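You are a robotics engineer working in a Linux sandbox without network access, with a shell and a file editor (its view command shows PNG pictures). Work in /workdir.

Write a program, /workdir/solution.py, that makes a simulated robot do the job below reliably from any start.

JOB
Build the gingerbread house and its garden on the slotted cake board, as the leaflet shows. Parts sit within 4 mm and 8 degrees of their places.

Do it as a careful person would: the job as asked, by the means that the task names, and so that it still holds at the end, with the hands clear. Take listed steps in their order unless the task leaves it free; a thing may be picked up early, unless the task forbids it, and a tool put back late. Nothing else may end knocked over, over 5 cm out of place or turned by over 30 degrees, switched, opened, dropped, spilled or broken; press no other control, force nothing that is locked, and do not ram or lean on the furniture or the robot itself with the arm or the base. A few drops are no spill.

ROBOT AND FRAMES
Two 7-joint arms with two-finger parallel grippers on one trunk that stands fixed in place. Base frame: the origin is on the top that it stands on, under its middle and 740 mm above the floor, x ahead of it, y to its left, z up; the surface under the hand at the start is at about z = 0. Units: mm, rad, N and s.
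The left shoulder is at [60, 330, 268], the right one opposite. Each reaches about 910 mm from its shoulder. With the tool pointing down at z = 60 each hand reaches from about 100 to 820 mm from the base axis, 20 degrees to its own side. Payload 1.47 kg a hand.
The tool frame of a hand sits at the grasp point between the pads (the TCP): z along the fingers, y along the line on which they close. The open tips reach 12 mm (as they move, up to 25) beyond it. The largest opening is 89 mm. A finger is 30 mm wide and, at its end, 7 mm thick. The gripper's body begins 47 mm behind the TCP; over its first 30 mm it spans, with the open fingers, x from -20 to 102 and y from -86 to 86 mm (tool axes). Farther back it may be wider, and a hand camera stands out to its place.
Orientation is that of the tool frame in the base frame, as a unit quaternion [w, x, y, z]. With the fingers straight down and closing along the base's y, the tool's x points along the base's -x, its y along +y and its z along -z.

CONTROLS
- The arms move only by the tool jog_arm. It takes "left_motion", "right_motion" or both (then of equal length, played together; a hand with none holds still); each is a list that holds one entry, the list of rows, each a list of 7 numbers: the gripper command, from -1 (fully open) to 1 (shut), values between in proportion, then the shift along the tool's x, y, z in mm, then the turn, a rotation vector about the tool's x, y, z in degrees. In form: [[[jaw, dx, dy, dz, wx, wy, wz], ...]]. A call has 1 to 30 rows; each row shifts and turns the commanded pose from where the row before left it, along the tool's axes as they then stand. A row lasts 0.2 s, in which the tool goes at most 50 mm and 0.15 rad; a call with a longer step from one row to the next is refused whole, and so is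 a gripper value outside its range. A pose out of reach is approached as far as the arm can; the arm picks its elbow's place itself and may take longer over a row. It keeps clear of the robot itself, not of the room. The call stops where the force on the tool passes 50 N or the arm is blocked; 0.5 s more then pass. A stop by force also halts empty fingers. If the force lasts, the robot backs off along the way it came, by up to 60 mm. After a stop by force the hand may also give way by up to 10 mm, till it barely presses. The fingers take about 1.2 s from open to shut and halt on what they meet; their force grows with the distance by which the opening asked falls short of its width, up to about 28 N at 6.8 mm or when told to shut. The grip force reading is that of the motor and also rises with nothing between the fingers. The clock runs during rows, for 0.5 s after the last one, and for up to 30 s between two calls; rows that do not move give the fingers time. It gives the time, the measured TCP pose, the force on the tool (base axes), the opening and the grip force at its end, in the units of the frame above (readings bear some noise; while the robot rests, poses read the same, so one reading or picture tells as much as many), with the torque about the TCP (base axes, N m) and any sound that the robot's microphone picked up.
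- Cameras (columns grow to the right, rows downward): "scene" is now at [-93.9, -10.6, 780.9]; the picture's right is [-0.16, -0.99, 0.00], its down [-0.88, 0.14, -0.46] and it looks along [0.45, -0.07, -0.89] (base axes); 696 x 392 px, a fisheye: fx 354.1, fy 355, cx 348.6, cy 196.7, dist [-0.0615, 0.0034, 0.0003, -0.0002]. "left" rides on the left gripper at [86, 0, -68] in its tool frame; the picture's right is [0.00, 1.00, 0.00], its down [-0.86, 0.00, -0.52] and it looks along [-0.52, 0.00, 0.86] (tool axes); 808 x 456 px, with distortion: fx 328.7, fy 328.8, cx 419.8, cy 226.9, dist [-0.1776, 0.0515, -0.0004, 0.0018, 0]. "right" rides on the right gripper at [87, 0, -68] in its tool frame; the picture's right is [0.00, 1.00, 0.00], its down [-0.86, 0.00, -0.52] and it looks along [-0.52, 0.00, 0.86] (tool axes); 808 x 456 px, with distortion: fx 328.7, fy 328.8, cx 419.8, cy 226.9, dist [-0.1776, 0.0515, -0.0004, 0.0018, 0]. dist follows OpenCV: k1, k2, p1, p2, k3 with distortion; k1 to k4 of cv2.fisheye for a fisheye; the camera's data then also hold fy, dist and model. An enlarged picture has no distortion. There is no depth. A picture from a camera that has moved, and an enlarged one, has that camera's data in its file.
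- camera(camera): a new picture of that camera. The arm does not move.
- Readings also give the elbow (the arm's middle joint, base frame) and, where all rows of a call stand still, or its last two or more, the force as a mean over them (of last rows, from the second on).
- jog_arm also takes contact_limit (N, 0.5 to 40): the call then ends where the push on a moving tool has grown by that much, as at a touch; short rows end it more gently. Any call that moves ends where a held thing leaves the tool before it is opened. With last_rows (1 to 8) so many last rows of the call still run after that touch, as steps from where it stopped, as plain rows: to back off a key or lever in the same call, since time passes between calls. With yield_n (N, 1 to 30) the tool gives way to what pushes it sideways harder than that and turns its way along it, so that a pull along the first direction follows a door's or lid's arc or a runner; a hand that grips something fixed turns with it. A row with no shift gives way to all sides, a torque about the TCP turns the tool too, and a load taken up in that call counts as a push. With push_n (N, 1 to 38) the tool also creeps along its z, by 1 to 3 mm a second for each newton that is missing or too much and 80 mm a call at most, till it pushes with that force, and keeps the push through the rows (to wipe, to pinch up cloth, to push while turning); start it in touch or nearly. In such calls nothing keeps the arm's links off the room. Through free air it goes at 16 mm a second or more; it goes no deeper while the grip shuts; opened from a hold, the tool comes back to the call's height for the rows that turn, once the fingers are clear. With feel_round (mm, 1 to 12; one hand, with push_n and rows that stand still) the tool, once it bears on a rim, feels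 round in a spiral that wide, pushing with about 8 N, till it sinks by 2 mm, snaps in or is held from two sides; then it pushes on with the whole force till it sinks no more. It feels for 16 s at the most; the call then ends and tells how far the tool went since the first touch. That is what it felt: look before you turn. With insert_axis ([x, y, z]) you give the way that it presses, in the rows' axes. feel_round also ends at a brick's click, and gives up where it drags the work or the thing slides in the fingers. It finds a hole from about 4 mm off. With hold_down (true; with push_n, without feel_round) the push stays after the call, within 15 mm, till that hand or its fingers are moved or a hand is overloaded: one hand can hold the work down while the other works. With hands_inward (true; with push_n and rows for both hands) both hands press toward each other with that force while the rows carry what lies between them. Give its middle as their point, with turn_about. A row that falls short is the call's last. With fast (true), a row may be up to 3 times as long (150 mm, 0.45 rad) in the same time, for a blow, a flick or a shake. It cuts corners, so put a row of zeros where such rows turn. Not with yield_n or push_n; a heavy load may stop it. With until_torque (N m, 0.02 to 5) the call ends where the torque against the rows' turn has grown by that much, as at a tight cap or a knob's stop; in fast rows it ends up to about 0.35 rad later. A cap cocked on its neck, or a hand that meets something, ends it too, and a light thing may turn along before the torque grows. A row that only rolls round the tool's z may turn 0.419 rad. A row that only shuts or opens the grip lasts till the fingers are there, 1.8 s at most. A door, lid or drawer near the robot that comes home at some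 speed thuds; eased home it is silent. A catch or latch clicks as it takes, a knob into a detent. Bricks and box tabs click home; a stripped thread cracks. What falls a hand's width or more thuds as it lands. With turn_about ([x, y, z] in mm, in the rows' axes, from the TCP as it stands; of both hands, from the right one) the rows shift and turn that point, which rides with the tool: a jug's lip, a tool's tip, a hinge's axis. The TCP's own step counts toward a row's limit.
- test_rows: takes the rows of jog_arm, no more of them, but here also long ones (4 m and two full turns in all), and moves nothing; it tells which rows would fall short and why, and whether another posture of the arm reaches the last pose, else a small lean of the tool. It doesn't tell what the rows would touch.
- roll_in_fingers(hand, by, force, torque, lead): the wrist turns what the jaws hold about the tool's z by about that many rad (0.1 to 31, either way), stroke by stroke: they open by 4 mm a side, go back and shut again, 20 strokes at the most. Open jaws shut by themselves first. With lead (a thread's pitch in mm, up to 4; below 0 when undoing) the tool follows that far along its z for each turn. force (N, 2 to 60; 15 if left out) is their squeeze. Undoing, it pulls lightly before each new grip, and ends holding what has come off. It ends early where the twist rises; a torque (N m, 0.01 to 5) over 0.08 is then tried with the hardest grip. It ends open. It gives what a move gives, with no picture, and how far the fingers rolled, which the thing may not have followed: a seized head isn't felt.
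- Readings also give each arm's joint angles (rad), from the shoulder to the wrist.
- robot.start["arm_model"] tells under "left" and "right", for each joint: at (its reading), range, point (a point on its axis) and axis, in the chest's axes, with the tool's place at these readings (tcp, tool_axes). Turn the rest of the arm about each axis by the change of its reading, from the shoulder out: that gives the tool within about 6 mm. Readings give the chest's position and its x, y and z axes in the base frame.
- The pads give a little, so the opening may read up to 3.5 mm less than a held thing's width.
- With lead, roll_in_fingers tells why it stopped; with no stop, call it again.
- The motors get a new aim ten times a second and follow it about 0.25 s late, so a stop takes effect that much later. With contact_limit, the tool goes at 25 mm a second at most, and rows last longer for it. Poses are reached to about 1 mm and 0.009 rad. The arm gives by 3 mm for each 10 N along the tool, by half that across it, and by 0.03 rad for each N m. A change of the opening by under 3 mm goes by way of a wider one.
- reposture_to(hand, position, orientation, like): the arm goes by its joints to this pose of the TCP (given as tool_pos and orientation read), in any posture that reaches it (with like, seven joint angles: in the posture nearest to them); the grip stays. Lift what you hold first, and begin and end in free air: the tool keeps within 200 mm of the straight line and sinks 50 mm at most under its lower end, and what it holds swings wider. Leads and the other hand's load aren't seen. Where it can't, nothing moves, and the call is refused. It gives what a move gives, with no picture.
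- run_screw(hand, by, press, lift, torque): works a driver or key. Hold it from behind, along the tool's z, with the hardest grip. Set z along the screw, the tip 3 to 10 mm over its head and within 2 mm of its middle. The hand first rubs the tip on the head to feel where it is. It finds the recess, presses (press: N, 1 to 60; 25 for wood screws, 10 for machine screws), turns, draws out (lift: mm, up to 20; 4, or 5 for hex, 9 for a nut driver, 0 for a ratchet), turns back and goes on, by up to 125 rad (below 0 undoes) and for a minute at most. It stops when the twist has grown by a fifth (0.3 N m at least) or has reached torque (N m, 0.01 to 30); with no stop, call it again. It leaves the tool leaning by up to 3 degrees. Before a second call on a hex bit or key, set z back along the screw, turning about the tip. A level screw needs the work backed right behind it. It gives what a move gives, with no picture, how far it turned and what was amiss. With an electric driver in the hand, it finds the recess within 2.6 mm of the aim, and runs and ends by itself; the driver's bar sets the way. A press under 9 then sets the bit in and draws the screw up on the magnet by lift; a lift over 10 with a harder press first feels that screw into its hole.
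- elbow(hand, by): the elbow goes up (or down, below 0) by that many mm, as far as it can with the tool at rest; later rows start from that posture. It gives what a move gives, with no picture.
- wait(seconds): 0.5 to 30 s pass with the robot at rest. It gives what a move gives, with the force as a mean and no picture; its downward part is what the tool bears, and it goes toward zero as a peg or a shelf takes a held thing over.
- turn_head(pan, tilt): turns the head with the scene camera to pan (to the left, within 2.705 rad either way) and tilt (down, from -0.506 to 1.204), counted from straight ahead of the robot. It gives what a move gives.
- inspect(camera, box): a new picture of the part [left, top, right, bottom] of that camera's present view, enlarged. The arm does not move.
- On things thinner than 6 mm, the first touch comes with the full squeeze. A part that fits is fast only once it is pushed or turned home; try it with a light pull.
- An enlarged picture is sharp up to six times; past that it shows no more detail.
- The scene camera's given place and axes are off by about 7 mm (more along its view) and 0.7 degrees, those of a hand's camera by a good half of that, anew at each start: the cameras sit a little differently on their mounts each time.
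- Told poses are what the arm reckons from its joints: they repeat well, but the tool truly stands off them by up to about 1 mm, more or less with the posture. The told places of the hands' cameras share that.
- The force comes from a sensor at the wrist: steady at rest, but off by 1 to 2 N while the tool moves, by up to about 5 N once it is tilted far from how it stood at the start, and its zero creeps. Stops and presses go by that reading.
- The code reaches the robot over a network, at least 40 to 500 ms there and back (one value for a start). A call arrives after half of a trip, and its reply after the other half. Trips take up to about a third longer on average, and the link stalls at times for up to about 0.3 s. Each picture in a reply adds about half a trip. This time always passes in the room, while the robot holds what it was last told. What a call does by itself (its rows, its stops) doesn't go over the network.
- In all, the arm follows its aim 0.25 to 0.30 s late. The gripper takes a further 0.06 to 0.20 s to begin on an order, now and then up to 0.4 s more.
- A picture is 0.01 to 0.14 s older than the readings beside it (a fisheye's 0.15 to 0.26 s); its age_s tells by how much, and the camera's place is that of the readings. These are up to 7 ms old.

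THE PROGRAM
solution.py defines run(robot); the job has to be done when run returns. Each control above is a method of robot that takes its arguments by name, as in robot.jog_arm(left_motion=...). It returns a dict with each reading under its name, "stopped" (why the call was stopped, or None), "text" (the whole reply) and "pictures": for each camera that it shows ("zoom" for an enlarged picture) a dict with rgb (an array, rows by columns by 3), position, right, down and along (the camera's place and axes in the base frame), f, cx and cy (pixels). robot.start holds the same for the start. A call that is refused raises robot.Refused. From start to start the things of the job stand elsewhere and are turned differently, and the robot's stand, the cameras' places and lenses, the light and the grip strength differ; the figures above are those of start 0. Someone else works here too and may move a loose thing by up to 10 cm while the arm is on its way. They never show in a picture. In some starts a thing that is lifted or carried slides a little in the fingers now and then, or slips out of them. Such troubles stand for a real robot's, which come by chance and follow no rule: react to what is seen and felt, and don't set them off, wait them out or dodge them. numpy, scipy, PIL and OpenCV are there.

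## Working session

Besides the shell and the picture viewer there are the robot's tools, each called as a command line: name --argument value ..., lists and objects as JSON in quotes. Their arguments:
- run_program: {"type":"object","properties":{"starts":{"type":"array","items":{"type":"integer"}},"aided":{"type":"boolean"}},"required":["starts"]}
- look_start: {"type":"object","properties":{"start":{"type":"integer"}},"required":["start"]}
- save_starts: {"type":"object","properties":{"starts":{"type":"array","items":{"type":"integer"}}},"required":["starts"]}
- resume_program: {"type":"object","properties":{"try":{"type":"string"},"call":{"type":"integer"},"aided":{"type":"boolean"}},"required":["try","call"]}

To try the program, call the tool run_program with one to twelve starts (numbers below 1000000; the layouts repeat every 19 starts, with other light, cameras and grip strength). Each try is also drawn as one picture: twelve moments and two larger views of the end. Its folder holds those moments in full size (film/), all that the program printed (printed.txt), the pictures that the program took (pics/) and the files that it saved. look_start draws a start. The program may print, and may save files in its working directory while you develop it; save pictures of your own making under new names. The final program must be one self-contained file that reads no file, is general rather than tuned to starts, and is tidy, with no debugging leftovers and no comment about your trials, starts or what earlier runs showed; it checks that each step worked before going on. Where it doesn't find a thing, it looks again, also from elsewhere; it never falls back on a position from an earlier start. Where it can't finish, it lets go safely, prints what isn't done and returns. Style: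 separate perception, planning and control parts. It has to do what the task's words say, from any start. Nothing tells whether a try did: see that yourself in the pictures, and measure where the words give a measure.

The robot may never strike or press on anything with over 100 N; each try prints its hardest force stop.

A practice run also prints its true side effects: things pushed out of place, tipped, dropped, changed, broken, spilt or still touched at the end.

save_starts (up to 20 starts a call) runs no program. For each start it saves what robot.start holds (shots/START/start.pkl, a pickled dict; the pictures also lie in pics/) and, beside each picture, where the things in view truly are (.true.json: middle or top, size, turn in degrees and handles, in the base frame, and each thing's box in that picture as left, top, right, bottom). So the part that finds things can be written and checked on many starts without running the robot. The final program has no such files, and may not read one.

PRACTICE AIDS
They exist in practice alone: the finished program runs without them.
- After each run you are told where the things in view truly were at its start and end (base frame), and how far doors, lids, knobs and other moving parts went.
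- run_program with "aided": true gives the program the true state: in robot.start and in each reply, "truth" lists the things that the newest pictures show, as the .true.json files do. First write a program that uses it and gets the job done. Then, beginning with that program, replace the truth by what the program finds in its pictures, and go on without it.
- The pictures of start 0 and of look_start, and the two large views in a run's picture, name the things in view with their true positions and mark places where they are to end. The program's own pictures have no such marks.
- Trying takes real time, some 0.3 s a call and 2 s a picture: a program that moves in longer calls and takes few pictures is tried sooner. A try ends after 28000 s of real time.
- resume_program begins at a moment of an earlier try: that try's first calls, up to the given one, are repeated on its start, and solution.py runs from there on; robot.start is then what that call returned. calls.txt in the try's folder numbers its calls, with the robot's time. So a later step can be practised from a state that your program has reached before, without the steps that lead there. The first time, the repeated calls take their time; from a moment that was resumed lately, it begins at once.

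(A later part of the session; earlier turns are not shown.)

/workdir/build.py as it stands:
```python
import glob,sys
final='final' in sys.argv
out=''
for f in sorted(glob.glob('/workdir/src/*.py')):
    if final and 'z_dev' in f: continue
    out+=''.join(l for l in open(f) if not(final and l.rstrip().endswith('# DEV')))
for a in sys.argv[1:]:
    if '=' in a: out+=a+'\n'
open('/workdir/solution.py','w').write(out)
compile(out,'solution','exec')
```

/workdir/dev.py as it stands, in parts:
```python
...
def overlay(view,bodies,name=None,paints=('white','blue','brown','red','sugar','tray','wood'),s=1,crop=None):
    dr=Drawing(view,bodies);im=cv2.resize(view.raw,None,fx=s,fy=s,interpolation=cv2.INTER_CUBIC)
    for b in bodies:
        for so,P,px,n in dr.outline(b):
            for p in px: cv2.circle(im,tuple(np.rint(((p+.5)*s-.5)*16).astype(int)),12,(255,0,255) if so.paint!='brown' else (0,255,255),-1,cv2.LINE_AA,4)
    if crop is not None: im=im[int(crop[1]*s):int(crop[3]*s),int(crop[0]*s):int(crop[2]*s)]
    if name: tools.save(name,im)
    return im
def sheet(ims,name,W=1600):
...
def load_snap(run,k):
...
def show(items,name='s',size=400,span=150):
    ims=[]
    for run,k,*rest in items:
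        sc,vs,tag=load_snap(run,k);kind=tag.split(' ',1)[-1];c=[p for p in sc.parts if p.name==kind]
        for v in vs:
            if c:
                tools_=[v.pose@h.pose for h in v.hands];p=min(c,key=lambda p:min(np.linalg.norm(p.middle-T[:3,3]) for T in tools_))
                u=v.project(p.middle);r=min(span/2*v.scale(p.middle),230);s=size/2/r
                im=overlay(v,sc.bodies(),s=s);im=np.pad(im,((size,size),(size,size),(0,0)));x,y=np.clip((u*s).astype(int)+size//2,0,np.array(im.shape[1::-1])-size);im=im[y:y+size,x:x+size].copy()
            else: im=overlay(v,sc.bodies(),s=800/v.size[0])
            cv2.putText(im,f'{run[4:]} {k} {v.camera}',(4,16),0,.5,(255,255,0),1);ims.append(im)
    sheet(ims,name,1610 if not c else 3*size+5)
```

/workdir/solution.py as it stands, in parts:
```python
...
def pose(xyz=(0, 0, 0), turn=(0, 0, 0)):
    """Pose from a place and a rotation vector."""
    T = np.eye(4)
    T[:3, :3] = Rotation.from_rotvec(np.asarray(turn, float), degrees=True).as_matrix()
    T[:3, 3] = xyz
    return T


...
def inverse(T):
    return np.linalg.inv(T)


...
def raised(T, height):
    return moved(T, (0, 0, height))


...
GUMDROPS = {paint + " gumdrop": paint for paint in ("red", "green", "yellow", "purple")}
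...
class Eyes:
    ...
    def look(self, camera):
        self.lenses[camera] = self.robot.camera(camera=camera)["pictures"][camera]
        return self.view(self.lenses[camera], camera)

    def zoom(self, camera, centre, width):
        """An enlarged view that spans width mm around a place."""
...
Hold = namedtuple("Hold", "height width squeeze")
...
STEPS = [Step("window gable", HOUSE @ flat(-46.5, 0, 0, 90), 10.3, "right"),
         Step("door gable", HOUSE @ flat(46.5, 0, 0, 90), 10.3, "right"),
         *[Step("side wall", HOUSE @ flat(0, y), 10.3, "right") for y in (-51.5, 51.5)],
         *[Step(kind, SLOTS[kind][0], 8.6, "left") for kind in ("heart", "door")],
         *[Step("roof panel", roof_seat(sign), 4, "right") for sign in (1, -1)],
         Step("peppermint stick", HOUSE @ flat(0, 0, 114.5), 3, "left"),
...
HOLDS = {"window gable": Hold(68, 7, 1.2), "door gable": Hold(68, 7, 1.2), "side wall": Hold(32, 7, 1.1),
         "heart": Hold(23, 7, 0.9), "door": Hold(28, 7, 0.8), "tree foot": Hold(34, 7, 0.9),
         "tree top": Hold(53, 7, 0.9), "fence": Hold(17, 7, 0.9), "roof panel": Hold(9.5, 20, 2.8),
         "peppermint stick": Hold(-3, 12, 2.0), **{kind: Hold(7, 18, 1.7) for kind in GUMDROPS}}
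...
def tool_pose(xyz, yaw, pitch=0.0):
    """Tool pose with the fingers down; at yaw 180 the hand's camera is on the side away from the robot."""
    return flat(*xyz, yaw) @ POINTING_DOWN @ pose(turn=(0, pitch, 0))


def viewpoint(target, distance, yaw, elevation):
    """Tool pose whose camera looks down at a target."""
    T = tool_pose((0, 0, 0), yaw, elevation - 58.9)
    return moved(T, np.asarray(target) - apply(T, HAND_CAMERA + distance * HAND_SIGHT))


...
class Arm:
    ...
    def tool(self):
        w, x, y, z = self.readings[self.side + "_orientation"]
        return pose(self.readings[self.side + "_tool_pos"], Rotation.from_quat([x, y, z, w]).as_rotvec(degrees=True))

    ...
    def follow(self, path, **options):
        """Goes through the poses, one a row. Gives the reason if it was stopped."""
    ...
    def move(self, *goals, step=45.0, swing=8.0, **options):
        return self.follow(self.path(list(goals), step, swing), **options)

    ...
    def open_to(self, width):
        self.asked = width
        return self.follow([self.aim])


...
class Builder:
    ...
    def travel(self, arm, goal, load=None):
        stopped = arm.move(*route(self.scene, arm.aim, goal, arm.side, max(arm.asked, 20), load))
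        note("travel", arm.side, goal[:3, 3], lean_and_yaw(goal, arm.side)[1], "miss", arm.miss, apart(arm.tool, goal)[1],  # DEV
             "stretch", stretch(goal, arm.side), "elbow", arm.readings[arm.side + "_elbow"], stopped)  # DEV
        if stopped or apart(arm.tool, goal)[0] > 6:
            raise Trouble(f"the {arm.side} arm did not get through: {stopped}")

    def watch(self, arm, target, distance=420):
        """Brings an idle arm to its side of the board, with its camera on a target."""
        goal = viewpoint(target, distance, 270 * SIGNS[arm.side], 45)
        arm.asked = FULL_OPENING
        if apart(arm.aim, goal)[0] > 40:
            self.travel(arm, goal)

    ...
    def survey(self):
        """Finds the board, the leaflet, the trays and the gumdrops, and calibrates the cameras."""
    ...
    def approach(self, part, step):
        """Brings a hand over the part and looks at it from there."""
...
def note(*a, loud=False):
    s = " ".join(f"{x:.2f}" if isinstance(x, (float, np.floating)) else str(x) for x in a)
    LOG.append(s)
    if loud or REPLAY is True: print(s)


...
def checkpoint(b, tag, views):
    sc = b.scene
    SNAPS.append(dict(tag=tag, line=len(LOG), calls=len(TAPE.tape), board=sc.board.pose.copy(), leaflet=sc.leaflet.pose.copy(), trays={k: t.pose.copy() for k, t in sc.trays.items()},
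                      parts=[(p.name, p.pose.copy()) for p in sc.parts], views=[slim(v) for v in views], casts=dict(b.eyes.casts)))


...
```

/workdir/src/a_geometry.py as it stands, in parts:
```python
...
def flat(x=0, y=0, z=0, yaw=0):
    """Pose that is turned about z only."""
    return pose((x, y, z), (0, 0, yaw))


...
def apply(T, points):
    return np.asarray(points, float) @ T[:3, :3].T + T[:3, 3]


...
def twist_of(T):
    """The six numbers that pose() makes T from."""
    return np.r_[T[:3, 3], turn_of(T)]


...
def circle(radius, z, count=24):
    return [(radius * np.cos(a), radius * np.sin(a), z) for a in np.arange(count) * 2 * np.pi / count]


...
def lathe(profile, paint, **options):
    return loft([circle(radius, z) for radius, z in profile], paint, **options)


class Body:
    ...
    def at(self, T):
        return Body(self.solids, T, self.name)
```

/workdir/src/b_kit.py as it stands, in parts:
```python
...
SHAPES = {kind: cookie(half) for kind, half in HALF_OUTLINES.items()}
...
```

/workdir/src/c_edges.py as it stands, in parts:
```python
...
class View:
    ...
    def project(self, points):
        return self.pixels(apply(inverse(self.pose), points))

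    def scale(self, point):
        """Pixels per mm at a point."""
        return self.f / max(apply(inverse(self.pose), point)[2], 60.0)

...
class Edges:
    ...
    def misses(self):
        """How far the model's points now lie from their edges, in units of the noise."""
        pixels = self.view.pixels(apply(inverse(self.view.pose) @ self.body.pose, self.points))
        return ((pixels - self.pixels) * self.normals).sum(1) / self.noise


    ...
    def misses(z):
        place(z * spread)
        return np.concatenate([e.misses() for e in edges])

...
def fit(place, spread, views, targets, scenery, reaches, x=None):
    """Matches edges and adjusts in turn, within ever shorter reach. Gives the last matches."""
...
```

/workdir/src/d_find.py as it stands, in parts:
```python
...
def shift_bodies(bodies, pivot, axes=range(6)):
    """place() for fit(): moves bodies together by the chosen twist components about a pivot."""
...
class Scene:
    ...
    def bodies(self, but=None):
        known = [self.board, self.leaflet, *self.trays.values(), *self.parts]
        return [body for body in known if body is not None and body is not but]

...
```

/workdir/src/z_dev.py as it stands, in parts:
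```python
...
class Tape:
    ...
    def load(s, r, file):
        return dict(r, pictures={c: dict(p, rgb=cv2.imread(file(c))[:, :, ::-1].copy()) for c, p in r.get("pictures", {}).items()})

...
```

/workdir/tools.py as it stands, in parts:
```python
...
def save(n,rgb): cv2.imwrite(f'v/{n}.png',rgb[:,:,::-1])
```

View /workdir/v/s.png

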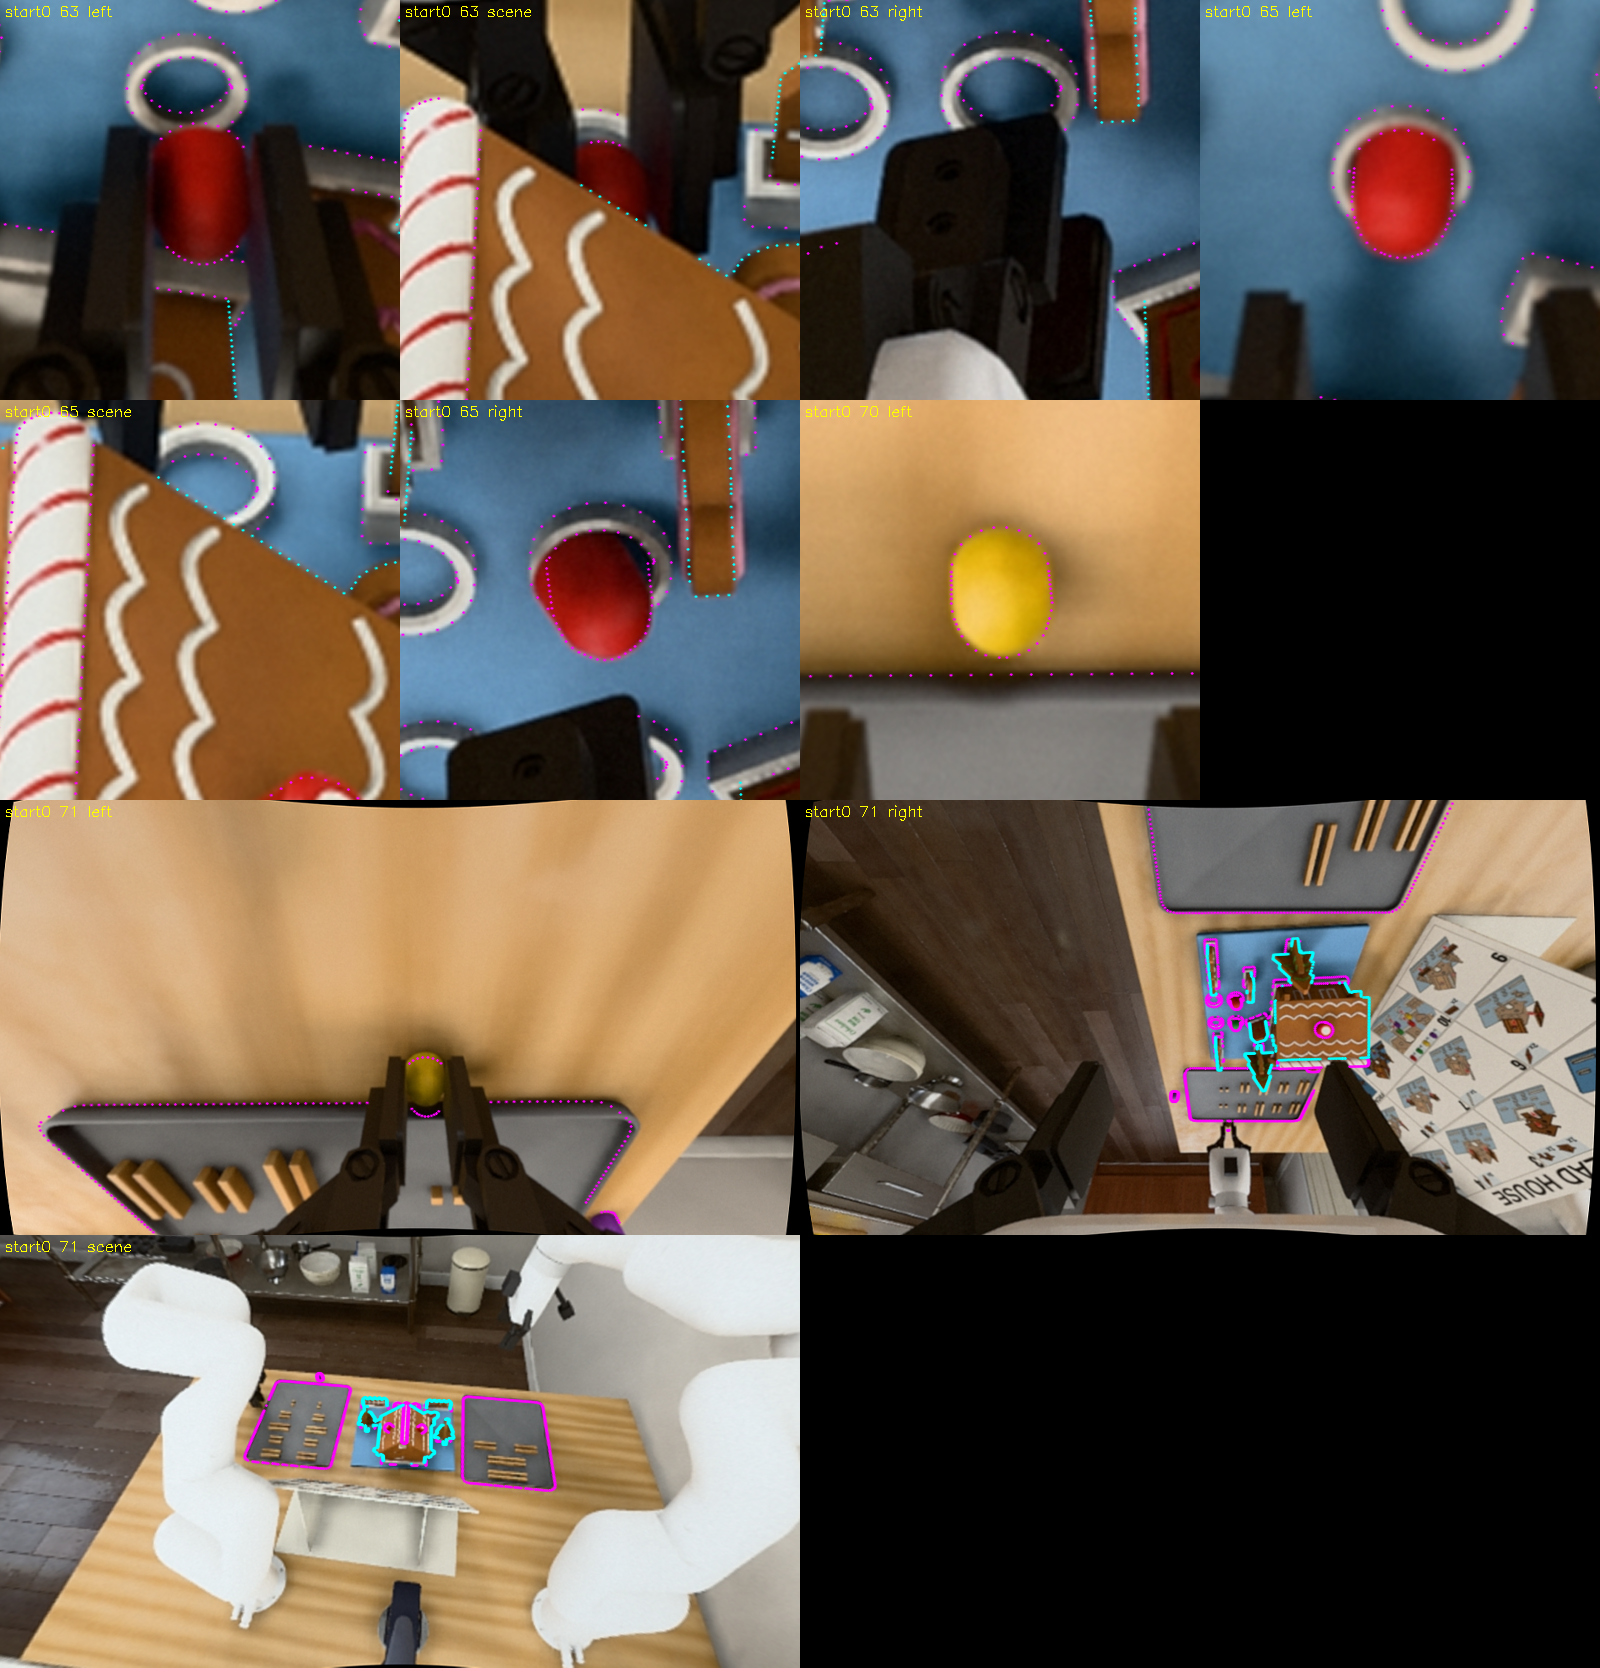

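```bash
cd /workdir && python3 build.py && cat >> solution.py <<'E'
def _run(robot):
    b=Builder(robot);b.survey();L,R=b.arms['left'],b.arms['right'];sc=b.scene
    G={p.name:p for p in sc.parts if p.name in GUMDROPS}
    def st(): return f"{L.opening}/{L.squeeze:.1f}"
    for n,(kind,h,ws) in enumerate((('green gumdrop',7,(16.3,15.9,15.5,15.0)),('purple gumdrop',5,(16.6,16.2,15.8,15.3)),('red gumdrop',6,(14,12,8)))):
        p=G[kind];step=[s for s in STEPS if s.kind==kind][0]
        HOLDS[kind]=Hold(h,18,1.7)
        plan=b.approach(p,step)
        if n==0:
            keep=L.aim
            for yaw,el in((180,20),(240,22)):
                L.asked=88.9;b.travel(L,viewpoint(p.middle,215,yaw,el));v=b.eyes.zoom('left',p.middle,70);checkpoint(b,'side '+kind,[v,b.eyes.look('left')])
            L.asked=plan.opening;b.travel(L,keep)
        goal=p.pose@plan.grip;L.move(raised(goal,20));L.move(goal,step=5)
        for w in ws:
            L.open_to(w);a=st();L.follow([L.aim]);a+=' '+st();L.move(raised(goal,10),step=4);a+=' up '+st()
            checkpoint(b,'up '+kind,[b.eyes.zoom('left',p.middle+(0,0,10),70)])
            L.move(goal,step=4);a+=' dn '+st();L.open_to(30);note(kind,h,w,a,loud=True)
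        L.move(raised(goal,60))
    # small steps
    T=tool_pose((600,-20,100),130);b.watch(R,(600,-60,50));b.travel(L,T)
    def go(d):
        rows=[[0.3,*(inverse(L.tool)[:3,:3]@d),0,0,0]];before=L.tool[:3,3];L.readings.update(robot.jog_arm(left_motion=[rows]));return (L.tool[:3,3]-before).round(1).tolist()
    note('down',*[go((0,0,-2)) for _ in range(7)],loud=True)
    note('x',*[go((s*0.3,0,0)) for s in (1,1,1,1,-1,-1,-1,-1)],loud=True)
    note('y',*[go((0,s*0.3,0)) for s in (1,1,1,1,-1,-1,-1,-1)],loud=True)
    note('down',*[go((0,0,-2)) for _ in range(4)],loud=True)
    note('still',*[go((0,0,0)) for _ in range(3)],loud=True)
E
```

```text
(no output)
```

run_program --starts '[0]' --aided true

```text
start 0: the program ran to its end; ended at 51 s after 24 calls; force stops 0; side effects: none; picture: runs/016_start0/film.png
truly, at the start (base frame, mm): slotted cake board middle [496.0, 48.0, 12.0], turned 93.0 degrees; gingerbread door gable middle [435.0, -235.0, 56.0], turned 90.0 degrees; gingerbread window gable middle [390.0, -235.0, 56.0], turned 90.0 degrees; gingerbread side wall middle [480.0, -291.0, 34.0], turned 90.0 degrees; gingerbread roof panel middle [581.0, -291.0, 15.0], turned 90.0 degrees; gingerbread tree foot middle [435.0, 305.0, 35.0], turned 90.0 degrees; gingerbread tree top middle [390.0, 305.0, 43.0], turned 90.0 degrees; gingerbread fence middle [480.0, 301.0, 23.0], turned 90.0 degrees; gingerbread side wall middle [480.0, -179.0, 34.0], turned 90.0 degrees; gingerbread roof panel middle [581.0, -179.0, 15.0], turned 90.0 degrees; gingerbread tree foot middle [435.0, 405.0, 35.0], turned 90.0 degrees; gingerbread tree top middle [390.0, 405.0, 43.0], turned 90.0 degrees; gingerbread fence middle [480.0, 409.0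, 23.0], turned 90.0 degrees; gingerbread door middle [525.0, 305.0, 28.0], turned 90.0 degrees; gingerbread heart middle [525.0, 405.0, 27.0], turned 90.0 degrees; peppermint stick middle [573.0, 355.0, 17.0], turned 0.0 degrees
truly, at the end (base frame, mm): slotted cake board middle [496.0, 48.0, 12.0], turned 93.0 degrees; gingerbread door gable middle [435.0, -235.0, 56.0], turned 90.0 degrees; gingerbread window gable middle [390.0, -235.0, 56.0], turned 90.0 degrees; gingerbread side wall middle [480.0, -291.0, 34.0], turned 90.0 degrees; gingerbread roof panel middle [581.0, -291.0, 15.0], turned 90.0 degrees; gingerbread tree foot middle [435.0, 305.0, 35.0], turned 90.0 degrees; gingerbread tree top middle [390.0, 305.0, 43.0], turned 90.0 degrees; gingerbread fence middle [480.0, 301.0, 23.0], turned 90.0 degrees; gingerbread side wall middle [480.0, -179.0, 34.0], turned 90.0 degrees; gingerbread roof panel middle [581.0, -179.0, 15.0], turned 90.0 degrees; gingerbread tree foot middle [435.0, 405.0, 35.0], turned 90.0 degrees; gingerbread tree top middle [390.0, 405.0, 43.0], turned 90.0 degrees; gingerbread fence middle [480.0, 409.0, 23.0], turned 90.0 degrees; gingerbread door middle [525.0, 305.0, 28.0], turned 90.0 degrees; gingerbread heart middle [525.0, 405.0, 27.0], turned 90.0 degrees; peppermint stick middle [573.0, 355.0, 17.0], turned 0.0 degrees
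Traceback (most recent call last):
  File "solution.py", line 1391, in run
    _run(TAPE)
    ~~~~^^^^^^
  File "solution.py", line 1413, in _run
    L.asked=88.9;b.travel(L,viewpoint(p.middle,215,yaw,el));v=b.eyes.zoom('left',p.middle,70);checkpoint(b,'side '+kind,[v,b.eyes.look('left')])
                 ~~~~~~~~^^^^^^^^^^^^^^^^^^^^^^^^^^^^^^^^^^
  File "solution.py", line 1115, in travel
    raise Trouble(f"the {arm.side} arm did not get through: {stopped}")
<run_path>.Trouble: the left arm did not get through: stopped in row 12 (left hand): the arm was blocked (upper arm on something outside); the commanded pose is now the measured one
```

```bash
cd /workdir && tail -22 runs/016_start0/log.txt | head -8 | cut -c1-220; python3 - <<'E'
import pickle,numpy as np
d=pickle.load(open('runs/016_start0/tape.pkl','rb'))['tape']
for i,(n,kw,r) in list(enumerate(d))[-5:]:
    if n=='jog_arm': print(i,r['left_tool_pos'],r['left_joint angles'],r['left_elbow'])
for run in ('015_start0','015_start8','015_start5'):
  d=pickle.load(open(f'runs/{run}/tape.pkl','rb'))['tape']
  print(run,[ (r['left_joint angles'][2],r['right_joint angles'][2]) for n,kw,r in d[::25] if 'left_joint angles' in r])
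E
grep -h "^gumdrop\|^leaflet" runs/01[0-5]*/log.txt | awk '{printf "%s; ", $0} /purple/{print ""}' | sed 's/gumdrop//g' | sort -u | cut -c1-250
```

```text
tray right [ 509.55 -235.55] 0.07 0.83 [0.4  0.97 0.76 1.   0.99 0.91 0.96]
gumdrop red gumdrop [673. 498.] 0.93 2.00
gumdrop green gumdrop [550. 255.] 1.36 3.00
gumdrop yellow gumdrop [556. 489.] 0.76 2.00
gumdrop purple gumdrop [691. 342.] 1.25 3.00
plan left grip [ 4.27  0.   32.78  0.   10.    0.  ] open 36 cost 5.17
travel right [ 557.08 -118.45  301.77] -270.00 miss [ 0.02 -0.25 -0.57] 0.34 stretch 518.30 elbow [148.0, -298.1, 551.0] None
travel left [551.51 259.24  87.05] 90.00 miss [-0.81 -0.14 -0.35] 0.07 stretch 420.81 elbow [189.9, 305.1, 534.9] None
21 [490.6, 251.2, 252.1] [0.326, -0.141, -0.248, 2.14, 0.227, 1.131, 1.557] [72.8, 339.0, 565.0]
22 [550.7, 259.1, 86.7] [0.265, 0.284, -0.185, 2.131, 0.339, 0.744, -1.735] [189.9, 305.1, 534.9]
24 [622.6, 253.6, 105.1] [0.26, 1.03, -0.365, 0.857, 0.342, 1.833, -0.319] [332.0, 276.8, 376.9]
015_start0 [(-0.429, -0.229), (-0.19, 0.089), (-0.171, 0.192), (-0.302, 0.131), (0.042, -0.201), (-0.326, -0.079), (0.089, 0.099), (0.012, 0.096), (-0.251, 0.161), (-0.698, 0.159), (-0.532, 0.188), (-0.4, 0.209)]
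015_start8 [(-0.386, -1.112), (-0.269, -0.663), (-0.241, -0.538), (-0.321, -0.482), (-0.744, -0.309), (-0.791, -0.312), (-0.845, -0.213), (-0.993, -0.414)]
015_start5 [(-0.264, -0.899), (-0.108, -0.576), (-0.065, -0.503), (-0.171, -0.468), (-0.595, -0.274), (-0.623, -0.435), (-0.721, -0.204), (-0.869, -0.159), (-0.436, -0.391), (-1.138, -0.342)]
leaflet [197.  52.] -1.50;  red  [205. 306.] 0.81 2.00;  green  [676. 114.] 1.28 3.00;  yellow  [679. 195.] 0.73 3.00;  purple  [514. 213.] 1.36 3.00; 
leaflet [197.  52.] -1.50;  red  [208. 306.] 0.83 2.00;  green  [676. 114.] 1.30 3.00;  yellow  [682. 195.] 0.70 3.00;  purple  [514. 213.] 1.36 3.00; 
leaflet [215. 106.] -1.50;  red  [673. 498.] 0.89 2.00;  green  [553. 255.] 1.36 3.00;  yellow  [556. 489.] 0.73 2.00;  purple  [691. 342.] 1.25 3.00; 
leaflet [215. 106.] -1.50;  red  [673. 498.] 0.90 2.00;  green  [553. 255.] 1.36 3.00;  yellow  [553. 489.] 0.73 2.00;  purple  [691. 342.] 1.24 3.00; 
leaflet [215. 106.] -1.50;  red  [673. 498.] 0.90 2.00;  green  [553. 255.] 1.36 3.00;  yellow  [553. 489.] 0.74 2.00;  purple  [691. 342.] 1.24 3.00; 
leaflet [215. 106.] -1.50;  red  [673. 498.] 0.91 2.00;  green  [553. 255.] 1.36 3.00;  yellow  [553. 489.] 0.72 2.00;  purple  [691. 342.] 1.24 3.00; 
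leaflet [233. -11.] -1.50;  red  [538. 444.] 0.77 2.00;  green  [613. 150.] 1.36 3.00;  yellow  [382. 270.] 0.65 3.00;  purple  [733. 294.] 1.25 3.00; 
leaflet [239.  97.] 6.00;  red  [577. 516.] 0.88 2.00;  green  [733. 132.] 1.24 3.00;  yellow  [664. 327.] 0.99 3.00;  purple  [703. 483.] 1.03 2.00; 
leaflet [239.  97.] 6.00;  red  [577. 516.] 0.89 2.00;  green  [730. 132.] 1.25 3.00;  yellow  [664. 327.] 0.99 3.00;  purple  [703. 483.] 1.03 2.00; 
leaflet [239.  97.] 6.00;  red  [577. 516.] 0.89 2.00;  green  [733. 132.] 1.24 3.00;  yellow  [664. 327.] 0.99 3.00;  purple  [703. 483.] 1.04 2.00; 
leaflet [257. -86.] 1.50;  red  [310. 174.] 1.12 3.00;  green  [724.  57.] 1.31 3.00;  yellow  [367. 315.] 0.94 3.00;  purple  [520. 366.] 1.02 2.00; 
leaflet [257. -86.] 1.50;  red  [310. 174.] 1.12 3.00;  green  [724.  57.] 1.32 3.00;  yellow  [370. 312.] 0.91 3.00;  purple  [520. 366.] 1.02 2.00; 
leaflet [257. -86.] 1.50;  red  [310. 174.] 1.15 3.00;  green  [724.  57.] 1.33 3.00;  yellow  [370. 312.] 0.90 3.00;  purple  [520. 366.] 1.02 2.00; 
```

View /workdir/runs/016_start0/film.png

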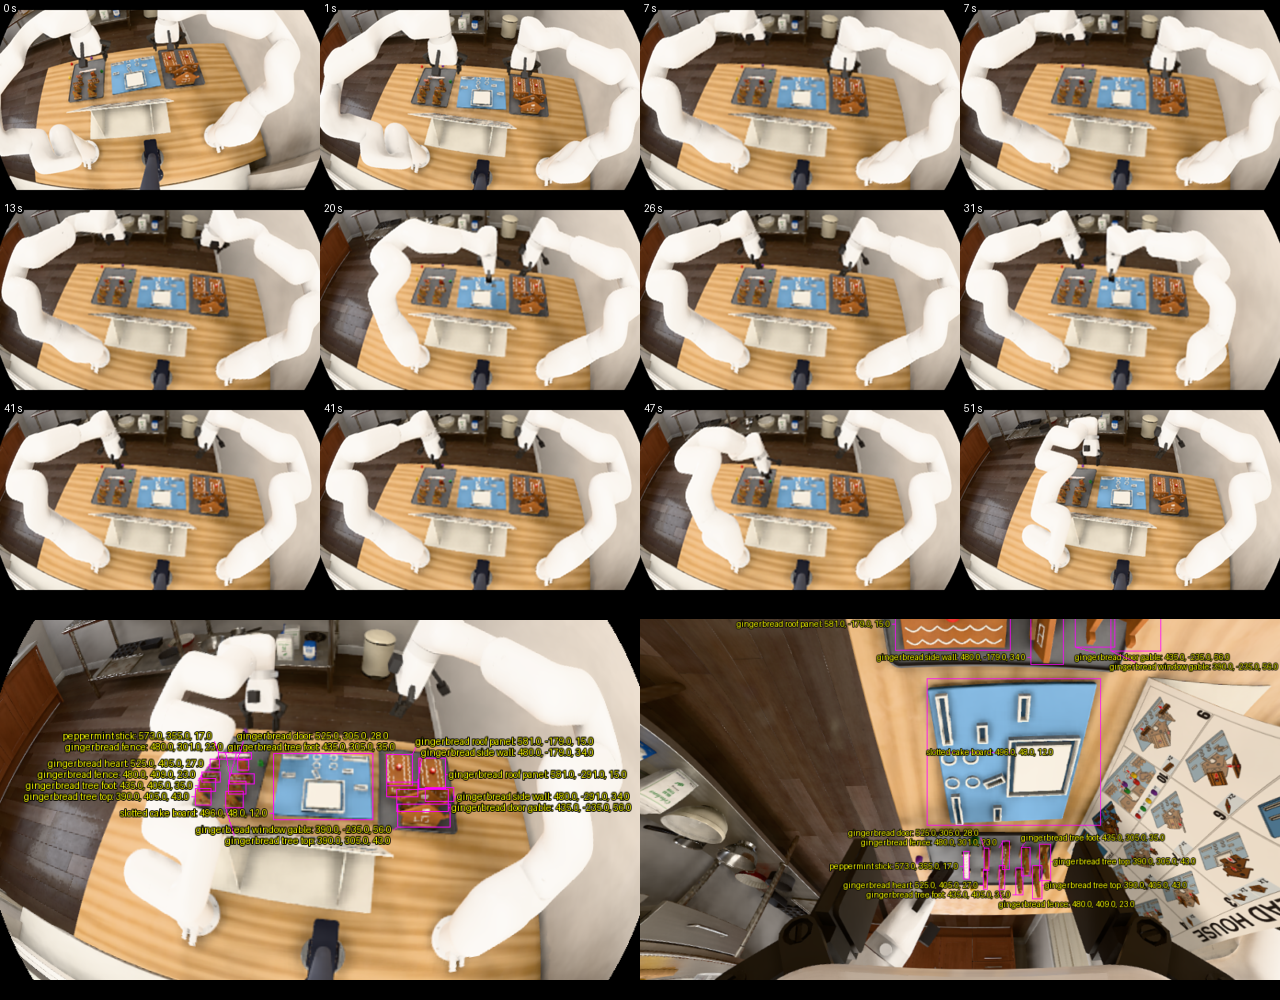

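```bash
cd /workdir && cp solution.py /tmp/e.py && python3 - <<'E'
s=open('/tmp/e.py').read()
a=s.index("        if n==0:\n            keep");b=s.index("        goal=p.pose@plan.grip;L.move")
s=s[:a]+'''        if n==0:
            b.travel(R,viewpoint(p.middle,330,-270,20));v=b.eyes.zoom('right',p.middle,110);checkpoint(b,'side '+kind,[v,b.eyes.zoom('right',(500,305,10),170)])
'''+s[b:]
s=s.replace("checkpoint(b,'up '+kind,[b.eyes.zoom('left',p.middle+(0,0,10),70)])","checkpoint(b,'up '+kind,[b.eyes.zoom('left',p.middle+(0,0,10),70)]+[b.eyes.zoom('right',p.middle,110) for _ in range(n==0)])")
open('solution.py','w').write(s)
E
```

```text
(no output)
```

run_program --starts '[0]' --aided false

```text
start 0: the program ran to its end; ended at 174 s after 143 calls; force stops 0; side effects: none; picture: runs/017_start0/film.png
truly, at the start (base frame, mm): slotted cake board middle [496.0, 48.0, 12.0], turned 93.0 degrees; gingerbread door gable middle [435.0, -235.0, 56.0], turned 90.0 degrees; gingerbread window gable middle [390.0, -235.0, 56.0], turned 90.0 degrees; gingerbread side wall middle [480.0, -291.0, 34.0], turned 90.0 degrees; gingerbread roof panel middle [581.0, -291.0, 15.0], turned 90.0 degrees; gingerbread tree foot middle [435.0, 305.0, 35.0], turned 90.0 degrees; gingerbread tree top middle [390.0, 305.0, 43.0], turned 90.0 degrees; gingerbread fence middle [480.0, 301.0, 23.0], turned 90.0 degrees; gingerbread side wall middle [480.0, -179.0, 34.0], turned 90.0 degrees; gingerbread roof panel middle [581.0, -179.0, 15.0], turned 90.0 degrees; gingerbread tree foot middle [435.0, 405.0, 35.0], turned 90.0 degrees; gingerbread tree top middle [390.0, 405.0, 43.0], turned 90.0 degrees; gingerbread fence middle [480.0, 409.0, 23.0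], turned 90.0 degrees; gingerbread door middle [525.0, 305.0, 28.0], turned 90.0 degrees; gingerbread heart middle [525.0, 405.0, 27.0], turned 90.0 degrees; peppermint stick middle [573.0, 355.0, 17.0], turned 0.0 degrees
truly, at the end (base frame, mm): slotted cake board middle [496.0, 48.0, 12.0], turned 93.0 degrees; gingerbread door gable middle [435.0, -235.0, 56.0], turned 90.0 degrees; gingerbread window gable middle [390.0, -235.0, 56.0], turned 90.0 degrees; gingerbread side wall middle [480.0, -291.0, 34.0], turned 90.0 degrees; gingerbread roof panel middle [581.0, -291.0, 15.0], turned 90.0 degrees; gingerbread tree foot middle [435.0, 305.0, 35.0], turned 90.0 degrees; gingerbread tree top middle [390.0, 305.0, 43.0], turned 90.0 degrees; gingerbread fence middle [480.0, 301.0, 23.0], turned 90.0 degrees; gingerbread side wall middle [480.0, -179.0, 34.0], turned 90.0 degrees; gingerbread roof panel middle [581.0, -179.0, 15.0], turned 90.0 degrees; gingerbread tree foot middle [435.0, 405.0, 35.0], turned 90.0 degrees; gingerbread tree top middle [390.0, 405.0, 43.0], turned 90.0 degrees; gingerbread fence middle [480.0, 409.0, 23.0], turned 90.0 degrees; gingerbread door middle [525.0, 305.0, 28.0], turned 90.0 degrees; gingerbread heart middle [525.0, 405.0, 27.0], turned 90.0 degrees; peppermint stick middle [573.0, 355.0, 17.0], turned 1.0 degrees
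green gumdrop 7 16.30 17.1/1.5 17.1/0.5 up 17.1/0.4 dn 17.1/0.7
green gumdrop 7 15.90 16.8/2.1 16.8/2.4 up 16.8/1.2 dn 16.8/1.2
green gumdrop 7 15.50 16.4/1.3 16.4/1.2 up 16.4/1.0 dn 16.4/1.0
green gumdrop 7 15.00 15.7/11.7 16.1/2.1 up 16.1/1.7 dn 16.1/1.7
purple gumdrop 5 16.60 17.1/0.8 17.1/1.1 up 17.1/0.8 dn 17.1/1.1
purple gumdrop 5 16.20 16.8/2.0 16.8/2.3 up 16.8/2.2 dn 16.8/1.9
purple gumdrop 5 15.80 16.8/2.3 16.8/2.5 up 16.8/2.9 dn 16.8/2.4
purple gumdrop 5 15.30 16.8/3.5 16.8/3.4 up 16.8/3.8 dn 16.8/4.0
red gumdrop 6 14 16.8/7.6 16.8/7.2 up 16.8/7.6 dn 16.8/7.3
red gumdrop 6 12 16.4/12.5 16.4/12.3 up 16.4/12.9 dn 16.4/12.8
red gumdrop 6 8 15.7/21.6 15.7/21.5 up 15.7/21.2 dn 15.7/20.9
down [-0.4, 0.2, -2.5] [-0.4, 0.1, -2.5] [0.2, -0.1, -2.3] [-0.1, 0.0, -2.4] [0.2, -0.2, -1.0] [0.2, -0.2, -1.8] [-0.5, 0.1, -1.9]
x [0.1, 0.1, 0.1] [1.2, 0.2, 0.1] [0.0, 0.0, 0.0] [0.0, -0.1, 0.0] [-0.1, 0.0, 0.0] [0.1, 0.1, 0.0] [-0.1, -0.1, 0.0] [-0.7, -0.1, -0.1]
y [0.0, 0.1, -0.1] [-0.2, 1.0, -0.1] [0.0, 0.0, -0.1] [0.0, 0.0, 0.0] [0.0, -0.1, 0.0] [0.0, 0.1, 0.0] [-0.2, -0.9, -0.2] [0.1, 0.0, 0.0]
down [0.0, -0.1, -2.0] [0.0, 0.1, -2.1] [0.2, -0.4, -1.9] [0.3, 0.0, -2.2]
still [0.1, -0.1, 0.4] [0.0, 0.0, -0.1] [0.0, 0.0, 0.0]
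```

```bash
cd /workdir && python3 - <<'E'
from dev import *
d=pickle.load(open('runs/017_start0/tape.pkl','rb'))['snaps']
ims=[]
for k,s in enumerate(d):
    if k in (2,3,4,6,9,11):
        sc,vs,tag=load_snap('017_start0',k)
        for v in vs:
            if k==2: ims.append(overlay(v,sc.bodies(),s=800/v.size[0]))
            else:
                p=[p for p in sc.parts if p.name==tag[3:]][0];u=v.project(p.middle+(0,0,8));r=22*v.scale(p.middle)
                im=np.pad(v.raw,((500,500),(500,500),(0,0)))[int(u[1]-r)+500:int(u[1]+r)+500,int(u[0]-r)+500:int(u[0]+r)+500];im=cv2.resize(im,(260,260));cv2.putText(im,f'{k} {v.camera}',(4,16),0,.5,(255,255,0),1);ims.append(im)
sheet(ims,'s',1610)
E
```

```text
(no output)
```

View /workdir/v/s.png

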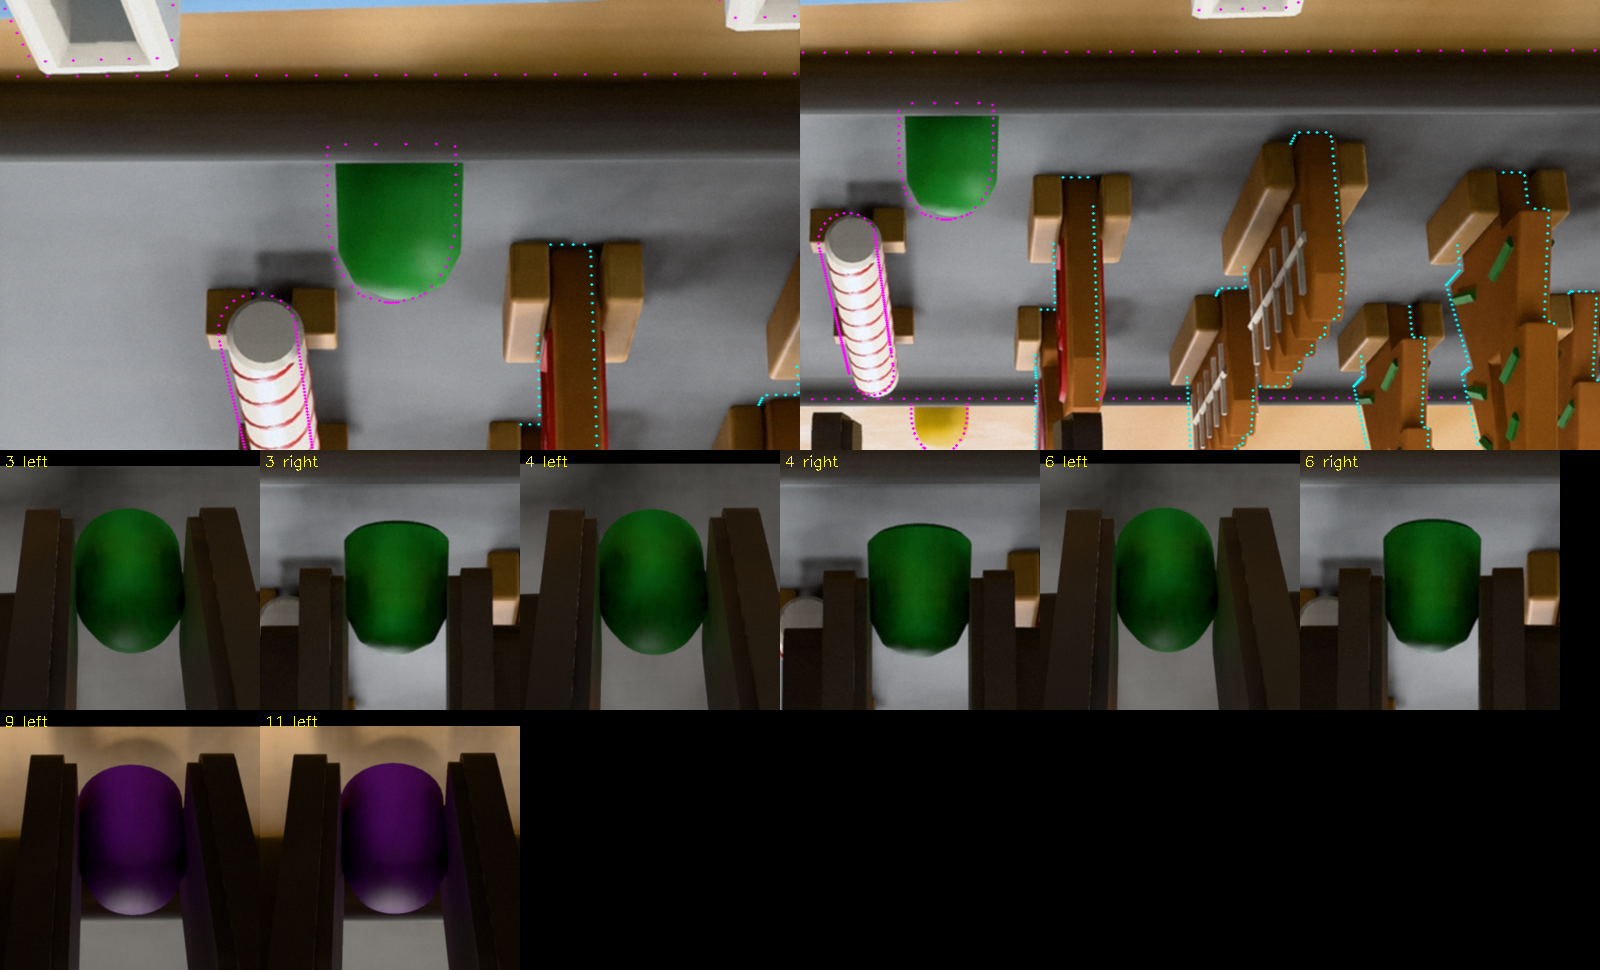

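```bash
cd /workdir && cat > geo10.py <<'E'
from dev import *
from scipy.optimize import least_squares
A=np.radians(np.arange(0,360,7.5));D=np.c_[np.cos(A),np.sin(A)]
obs=[]
for k,i in ((4,1),(4,0),(1,0),(2,0)):
    sc,vs,tag=load_snap('017_start0',k);v=vs[i];p=[p for p in sc.parts if p.name=='green gumdrop'][0]
    s=4 if k==1 else 1
    im=cv2.resize(v.raw.astype(np.float32),None,fx=s,fy=s,interpolation=cv2.INTER_CUBIC)
    g=(im[...,1]-(im[...,0]+im[...,2])/2)
    m=(g>np.maximum(0.25*im[...,1],4)).astype(np.uint8);m=cv2.morphologyEx(m,cv2.MORPH_OPEN,np.ones((5,5)))
    n,lab,st,c=cv2.connectedComponentsWithStats(m);j=1+st[1:,4].argmax();yx=np.argwhere(lab==j)[:,::-1]
    sup=(((yx+.5)/s-.5)@D.T).max(0)+.5/s
    ok=np.ones(len(D),bool) if k!=2 else D[:,1]>0.02
    obs.append((v,p.pose@flat(z=10*(k==4)),sup,ok,v.scale(p.middle)))
def res(x):
    prof=[(x[0],0),(x[1],x[2]),(x[3],x[4]),(x[5],x[6]),(x[7],20)];P=np.vstack([circle(r,z,48) for r,z in prof]);out=[]
    for n,(v,T,sup,ok,s) in enumerate(obs):
        t=x[8+4*n:12+4*n];out.append((((v.project(apply(T@pose(t[:3],(0,t[3],0)),P))@D.T).max(0)-sup)/s)[ok]);out.append(t*np.array([.05,.05,.05,.05 if n<2 else 5]))
    return np.concatenate(out+[[(x[7]-1.5)*.05]])
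r=least_squares(res,np.r_[9,8.4,12,6.5,17,3.5,19.3,1,np.zeros(16)],loss='soft_l1',f_scale=.15);print(r.x[:8],r.x[8:].reshape(-1,4),np.sqrt(np.mean(r.fun**2)))
# rails and rim
sc,vs,tag=load_snap('017_start0',2);v=vs[0];tr=sc.trays['left']
im=v.raw.copy()
for h,c in((7,(255,0,0)),(9,(0,255,0)),(11,(0,0,255))):
    for dx in(-10,-4,4,10):
        u=v.project(apply(tr.pose,(15+dx,-66,4.3+h)));cv2.circle(im,tuple(u.round().astype(int)),2,c,-1)
for dx in(-10,-4,4,10):
    u=v.project(apply(tr.pose,(15+dx,-66,4.3)));cv2.circle(im,tuple(u.round().astype(int)),2,(255,255,0),-1)
for h,c in((10,(255,0,0)),(12,(0,255,0)),(14,(0,0,255))):
    u=v.project(apply(tr.pose,(25,-118,h)));cv2.circle(im,tuple(u.round().astype(int)),2,c,-1)
tools.save('s',cv2.resize(im[100:400,400:750],None,fx=2,fy=2))
E
python3 geo10.py
```

```text
[ 9.14  8.77 13.35  8.71 14.17  5.08 17.94  0.  ] [[ 6.51  1.37  0.52 -4.63]
 [-7.91  0.6  14.98  3.4 ]
 [-0.81 -0.01  1.43  0.  ]
 [ 2.41  1.18  1.12 -0.  ]] 0.5926295936562495
```

View /workdir/v/s.png

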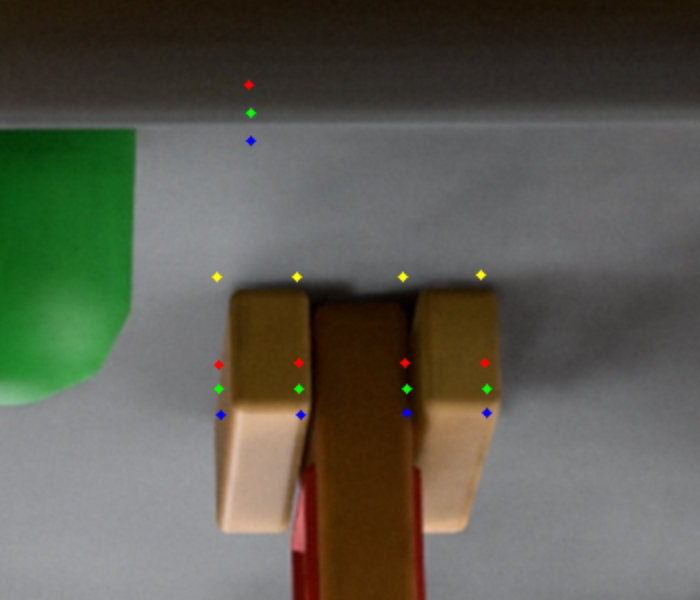

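```bash
cd /workdir && python3 - <<'E'
from dev import *
import dev
prof=[(9,0),(8.4,12.5),(6.3,17.3),(3.3,19.3),(0.5,20)]
SHAPES['green gumdrop']=[lathe(prof,'green',spacing=1.0)]
ims=[]
for k,i in ((2,0),(4,1),(4,0),(1,0)):
    sc,vs,tag=load_snap('017_start0',k);v=vs[i];p=[p for p in sc.parts if p.name=='green gumdrop'][0]
    if k==4: p.pose=p.pose@flat(z=10)
    v.hands=[];before=p.pose
    e=fit(shift_bodies([p],p.pose),(3,3,3,1,1,.1) if k!=1 else (3,3,.1,.1,.1,.1),[v],[p],[] if k!=2 else [sc.trays['left'].at(raised(sc.trays['left'].pose,3))],(3,1.5,1))
    print(twist_of(inverse(before)@p.pose),e[0].misses().std()*e[0].noise/v.scale(p.middle))
    u=v.project(p.middle);r=14*v.scale(p.middle);s=200/r
    v.raw=np.clip(v.raw*(1.0 if k!=4 else 2.0),0,255).astype(np.uint8)
    ims.append(overlay(v,[p],s=s,crop=(u[0]-r,u[1]-r,u[0]+r,u[1]+r)))
sheet(ims,'s',1610)
E
```

```text
[-0.09  1.12  1.63 -0.03 -0.01  0.  ] 0.33525930782008184
[ 2.36  1.47  1.4  -0.04 -0.25  0.  ] 0.31195277095393115
[ 0.27  0.18  1.64  0.01 -0.2   0.  ] 0.26221256285845307
[ 0.57  0.01  0.   -0.    0.   -0.  ] 0.08468154313197986
```

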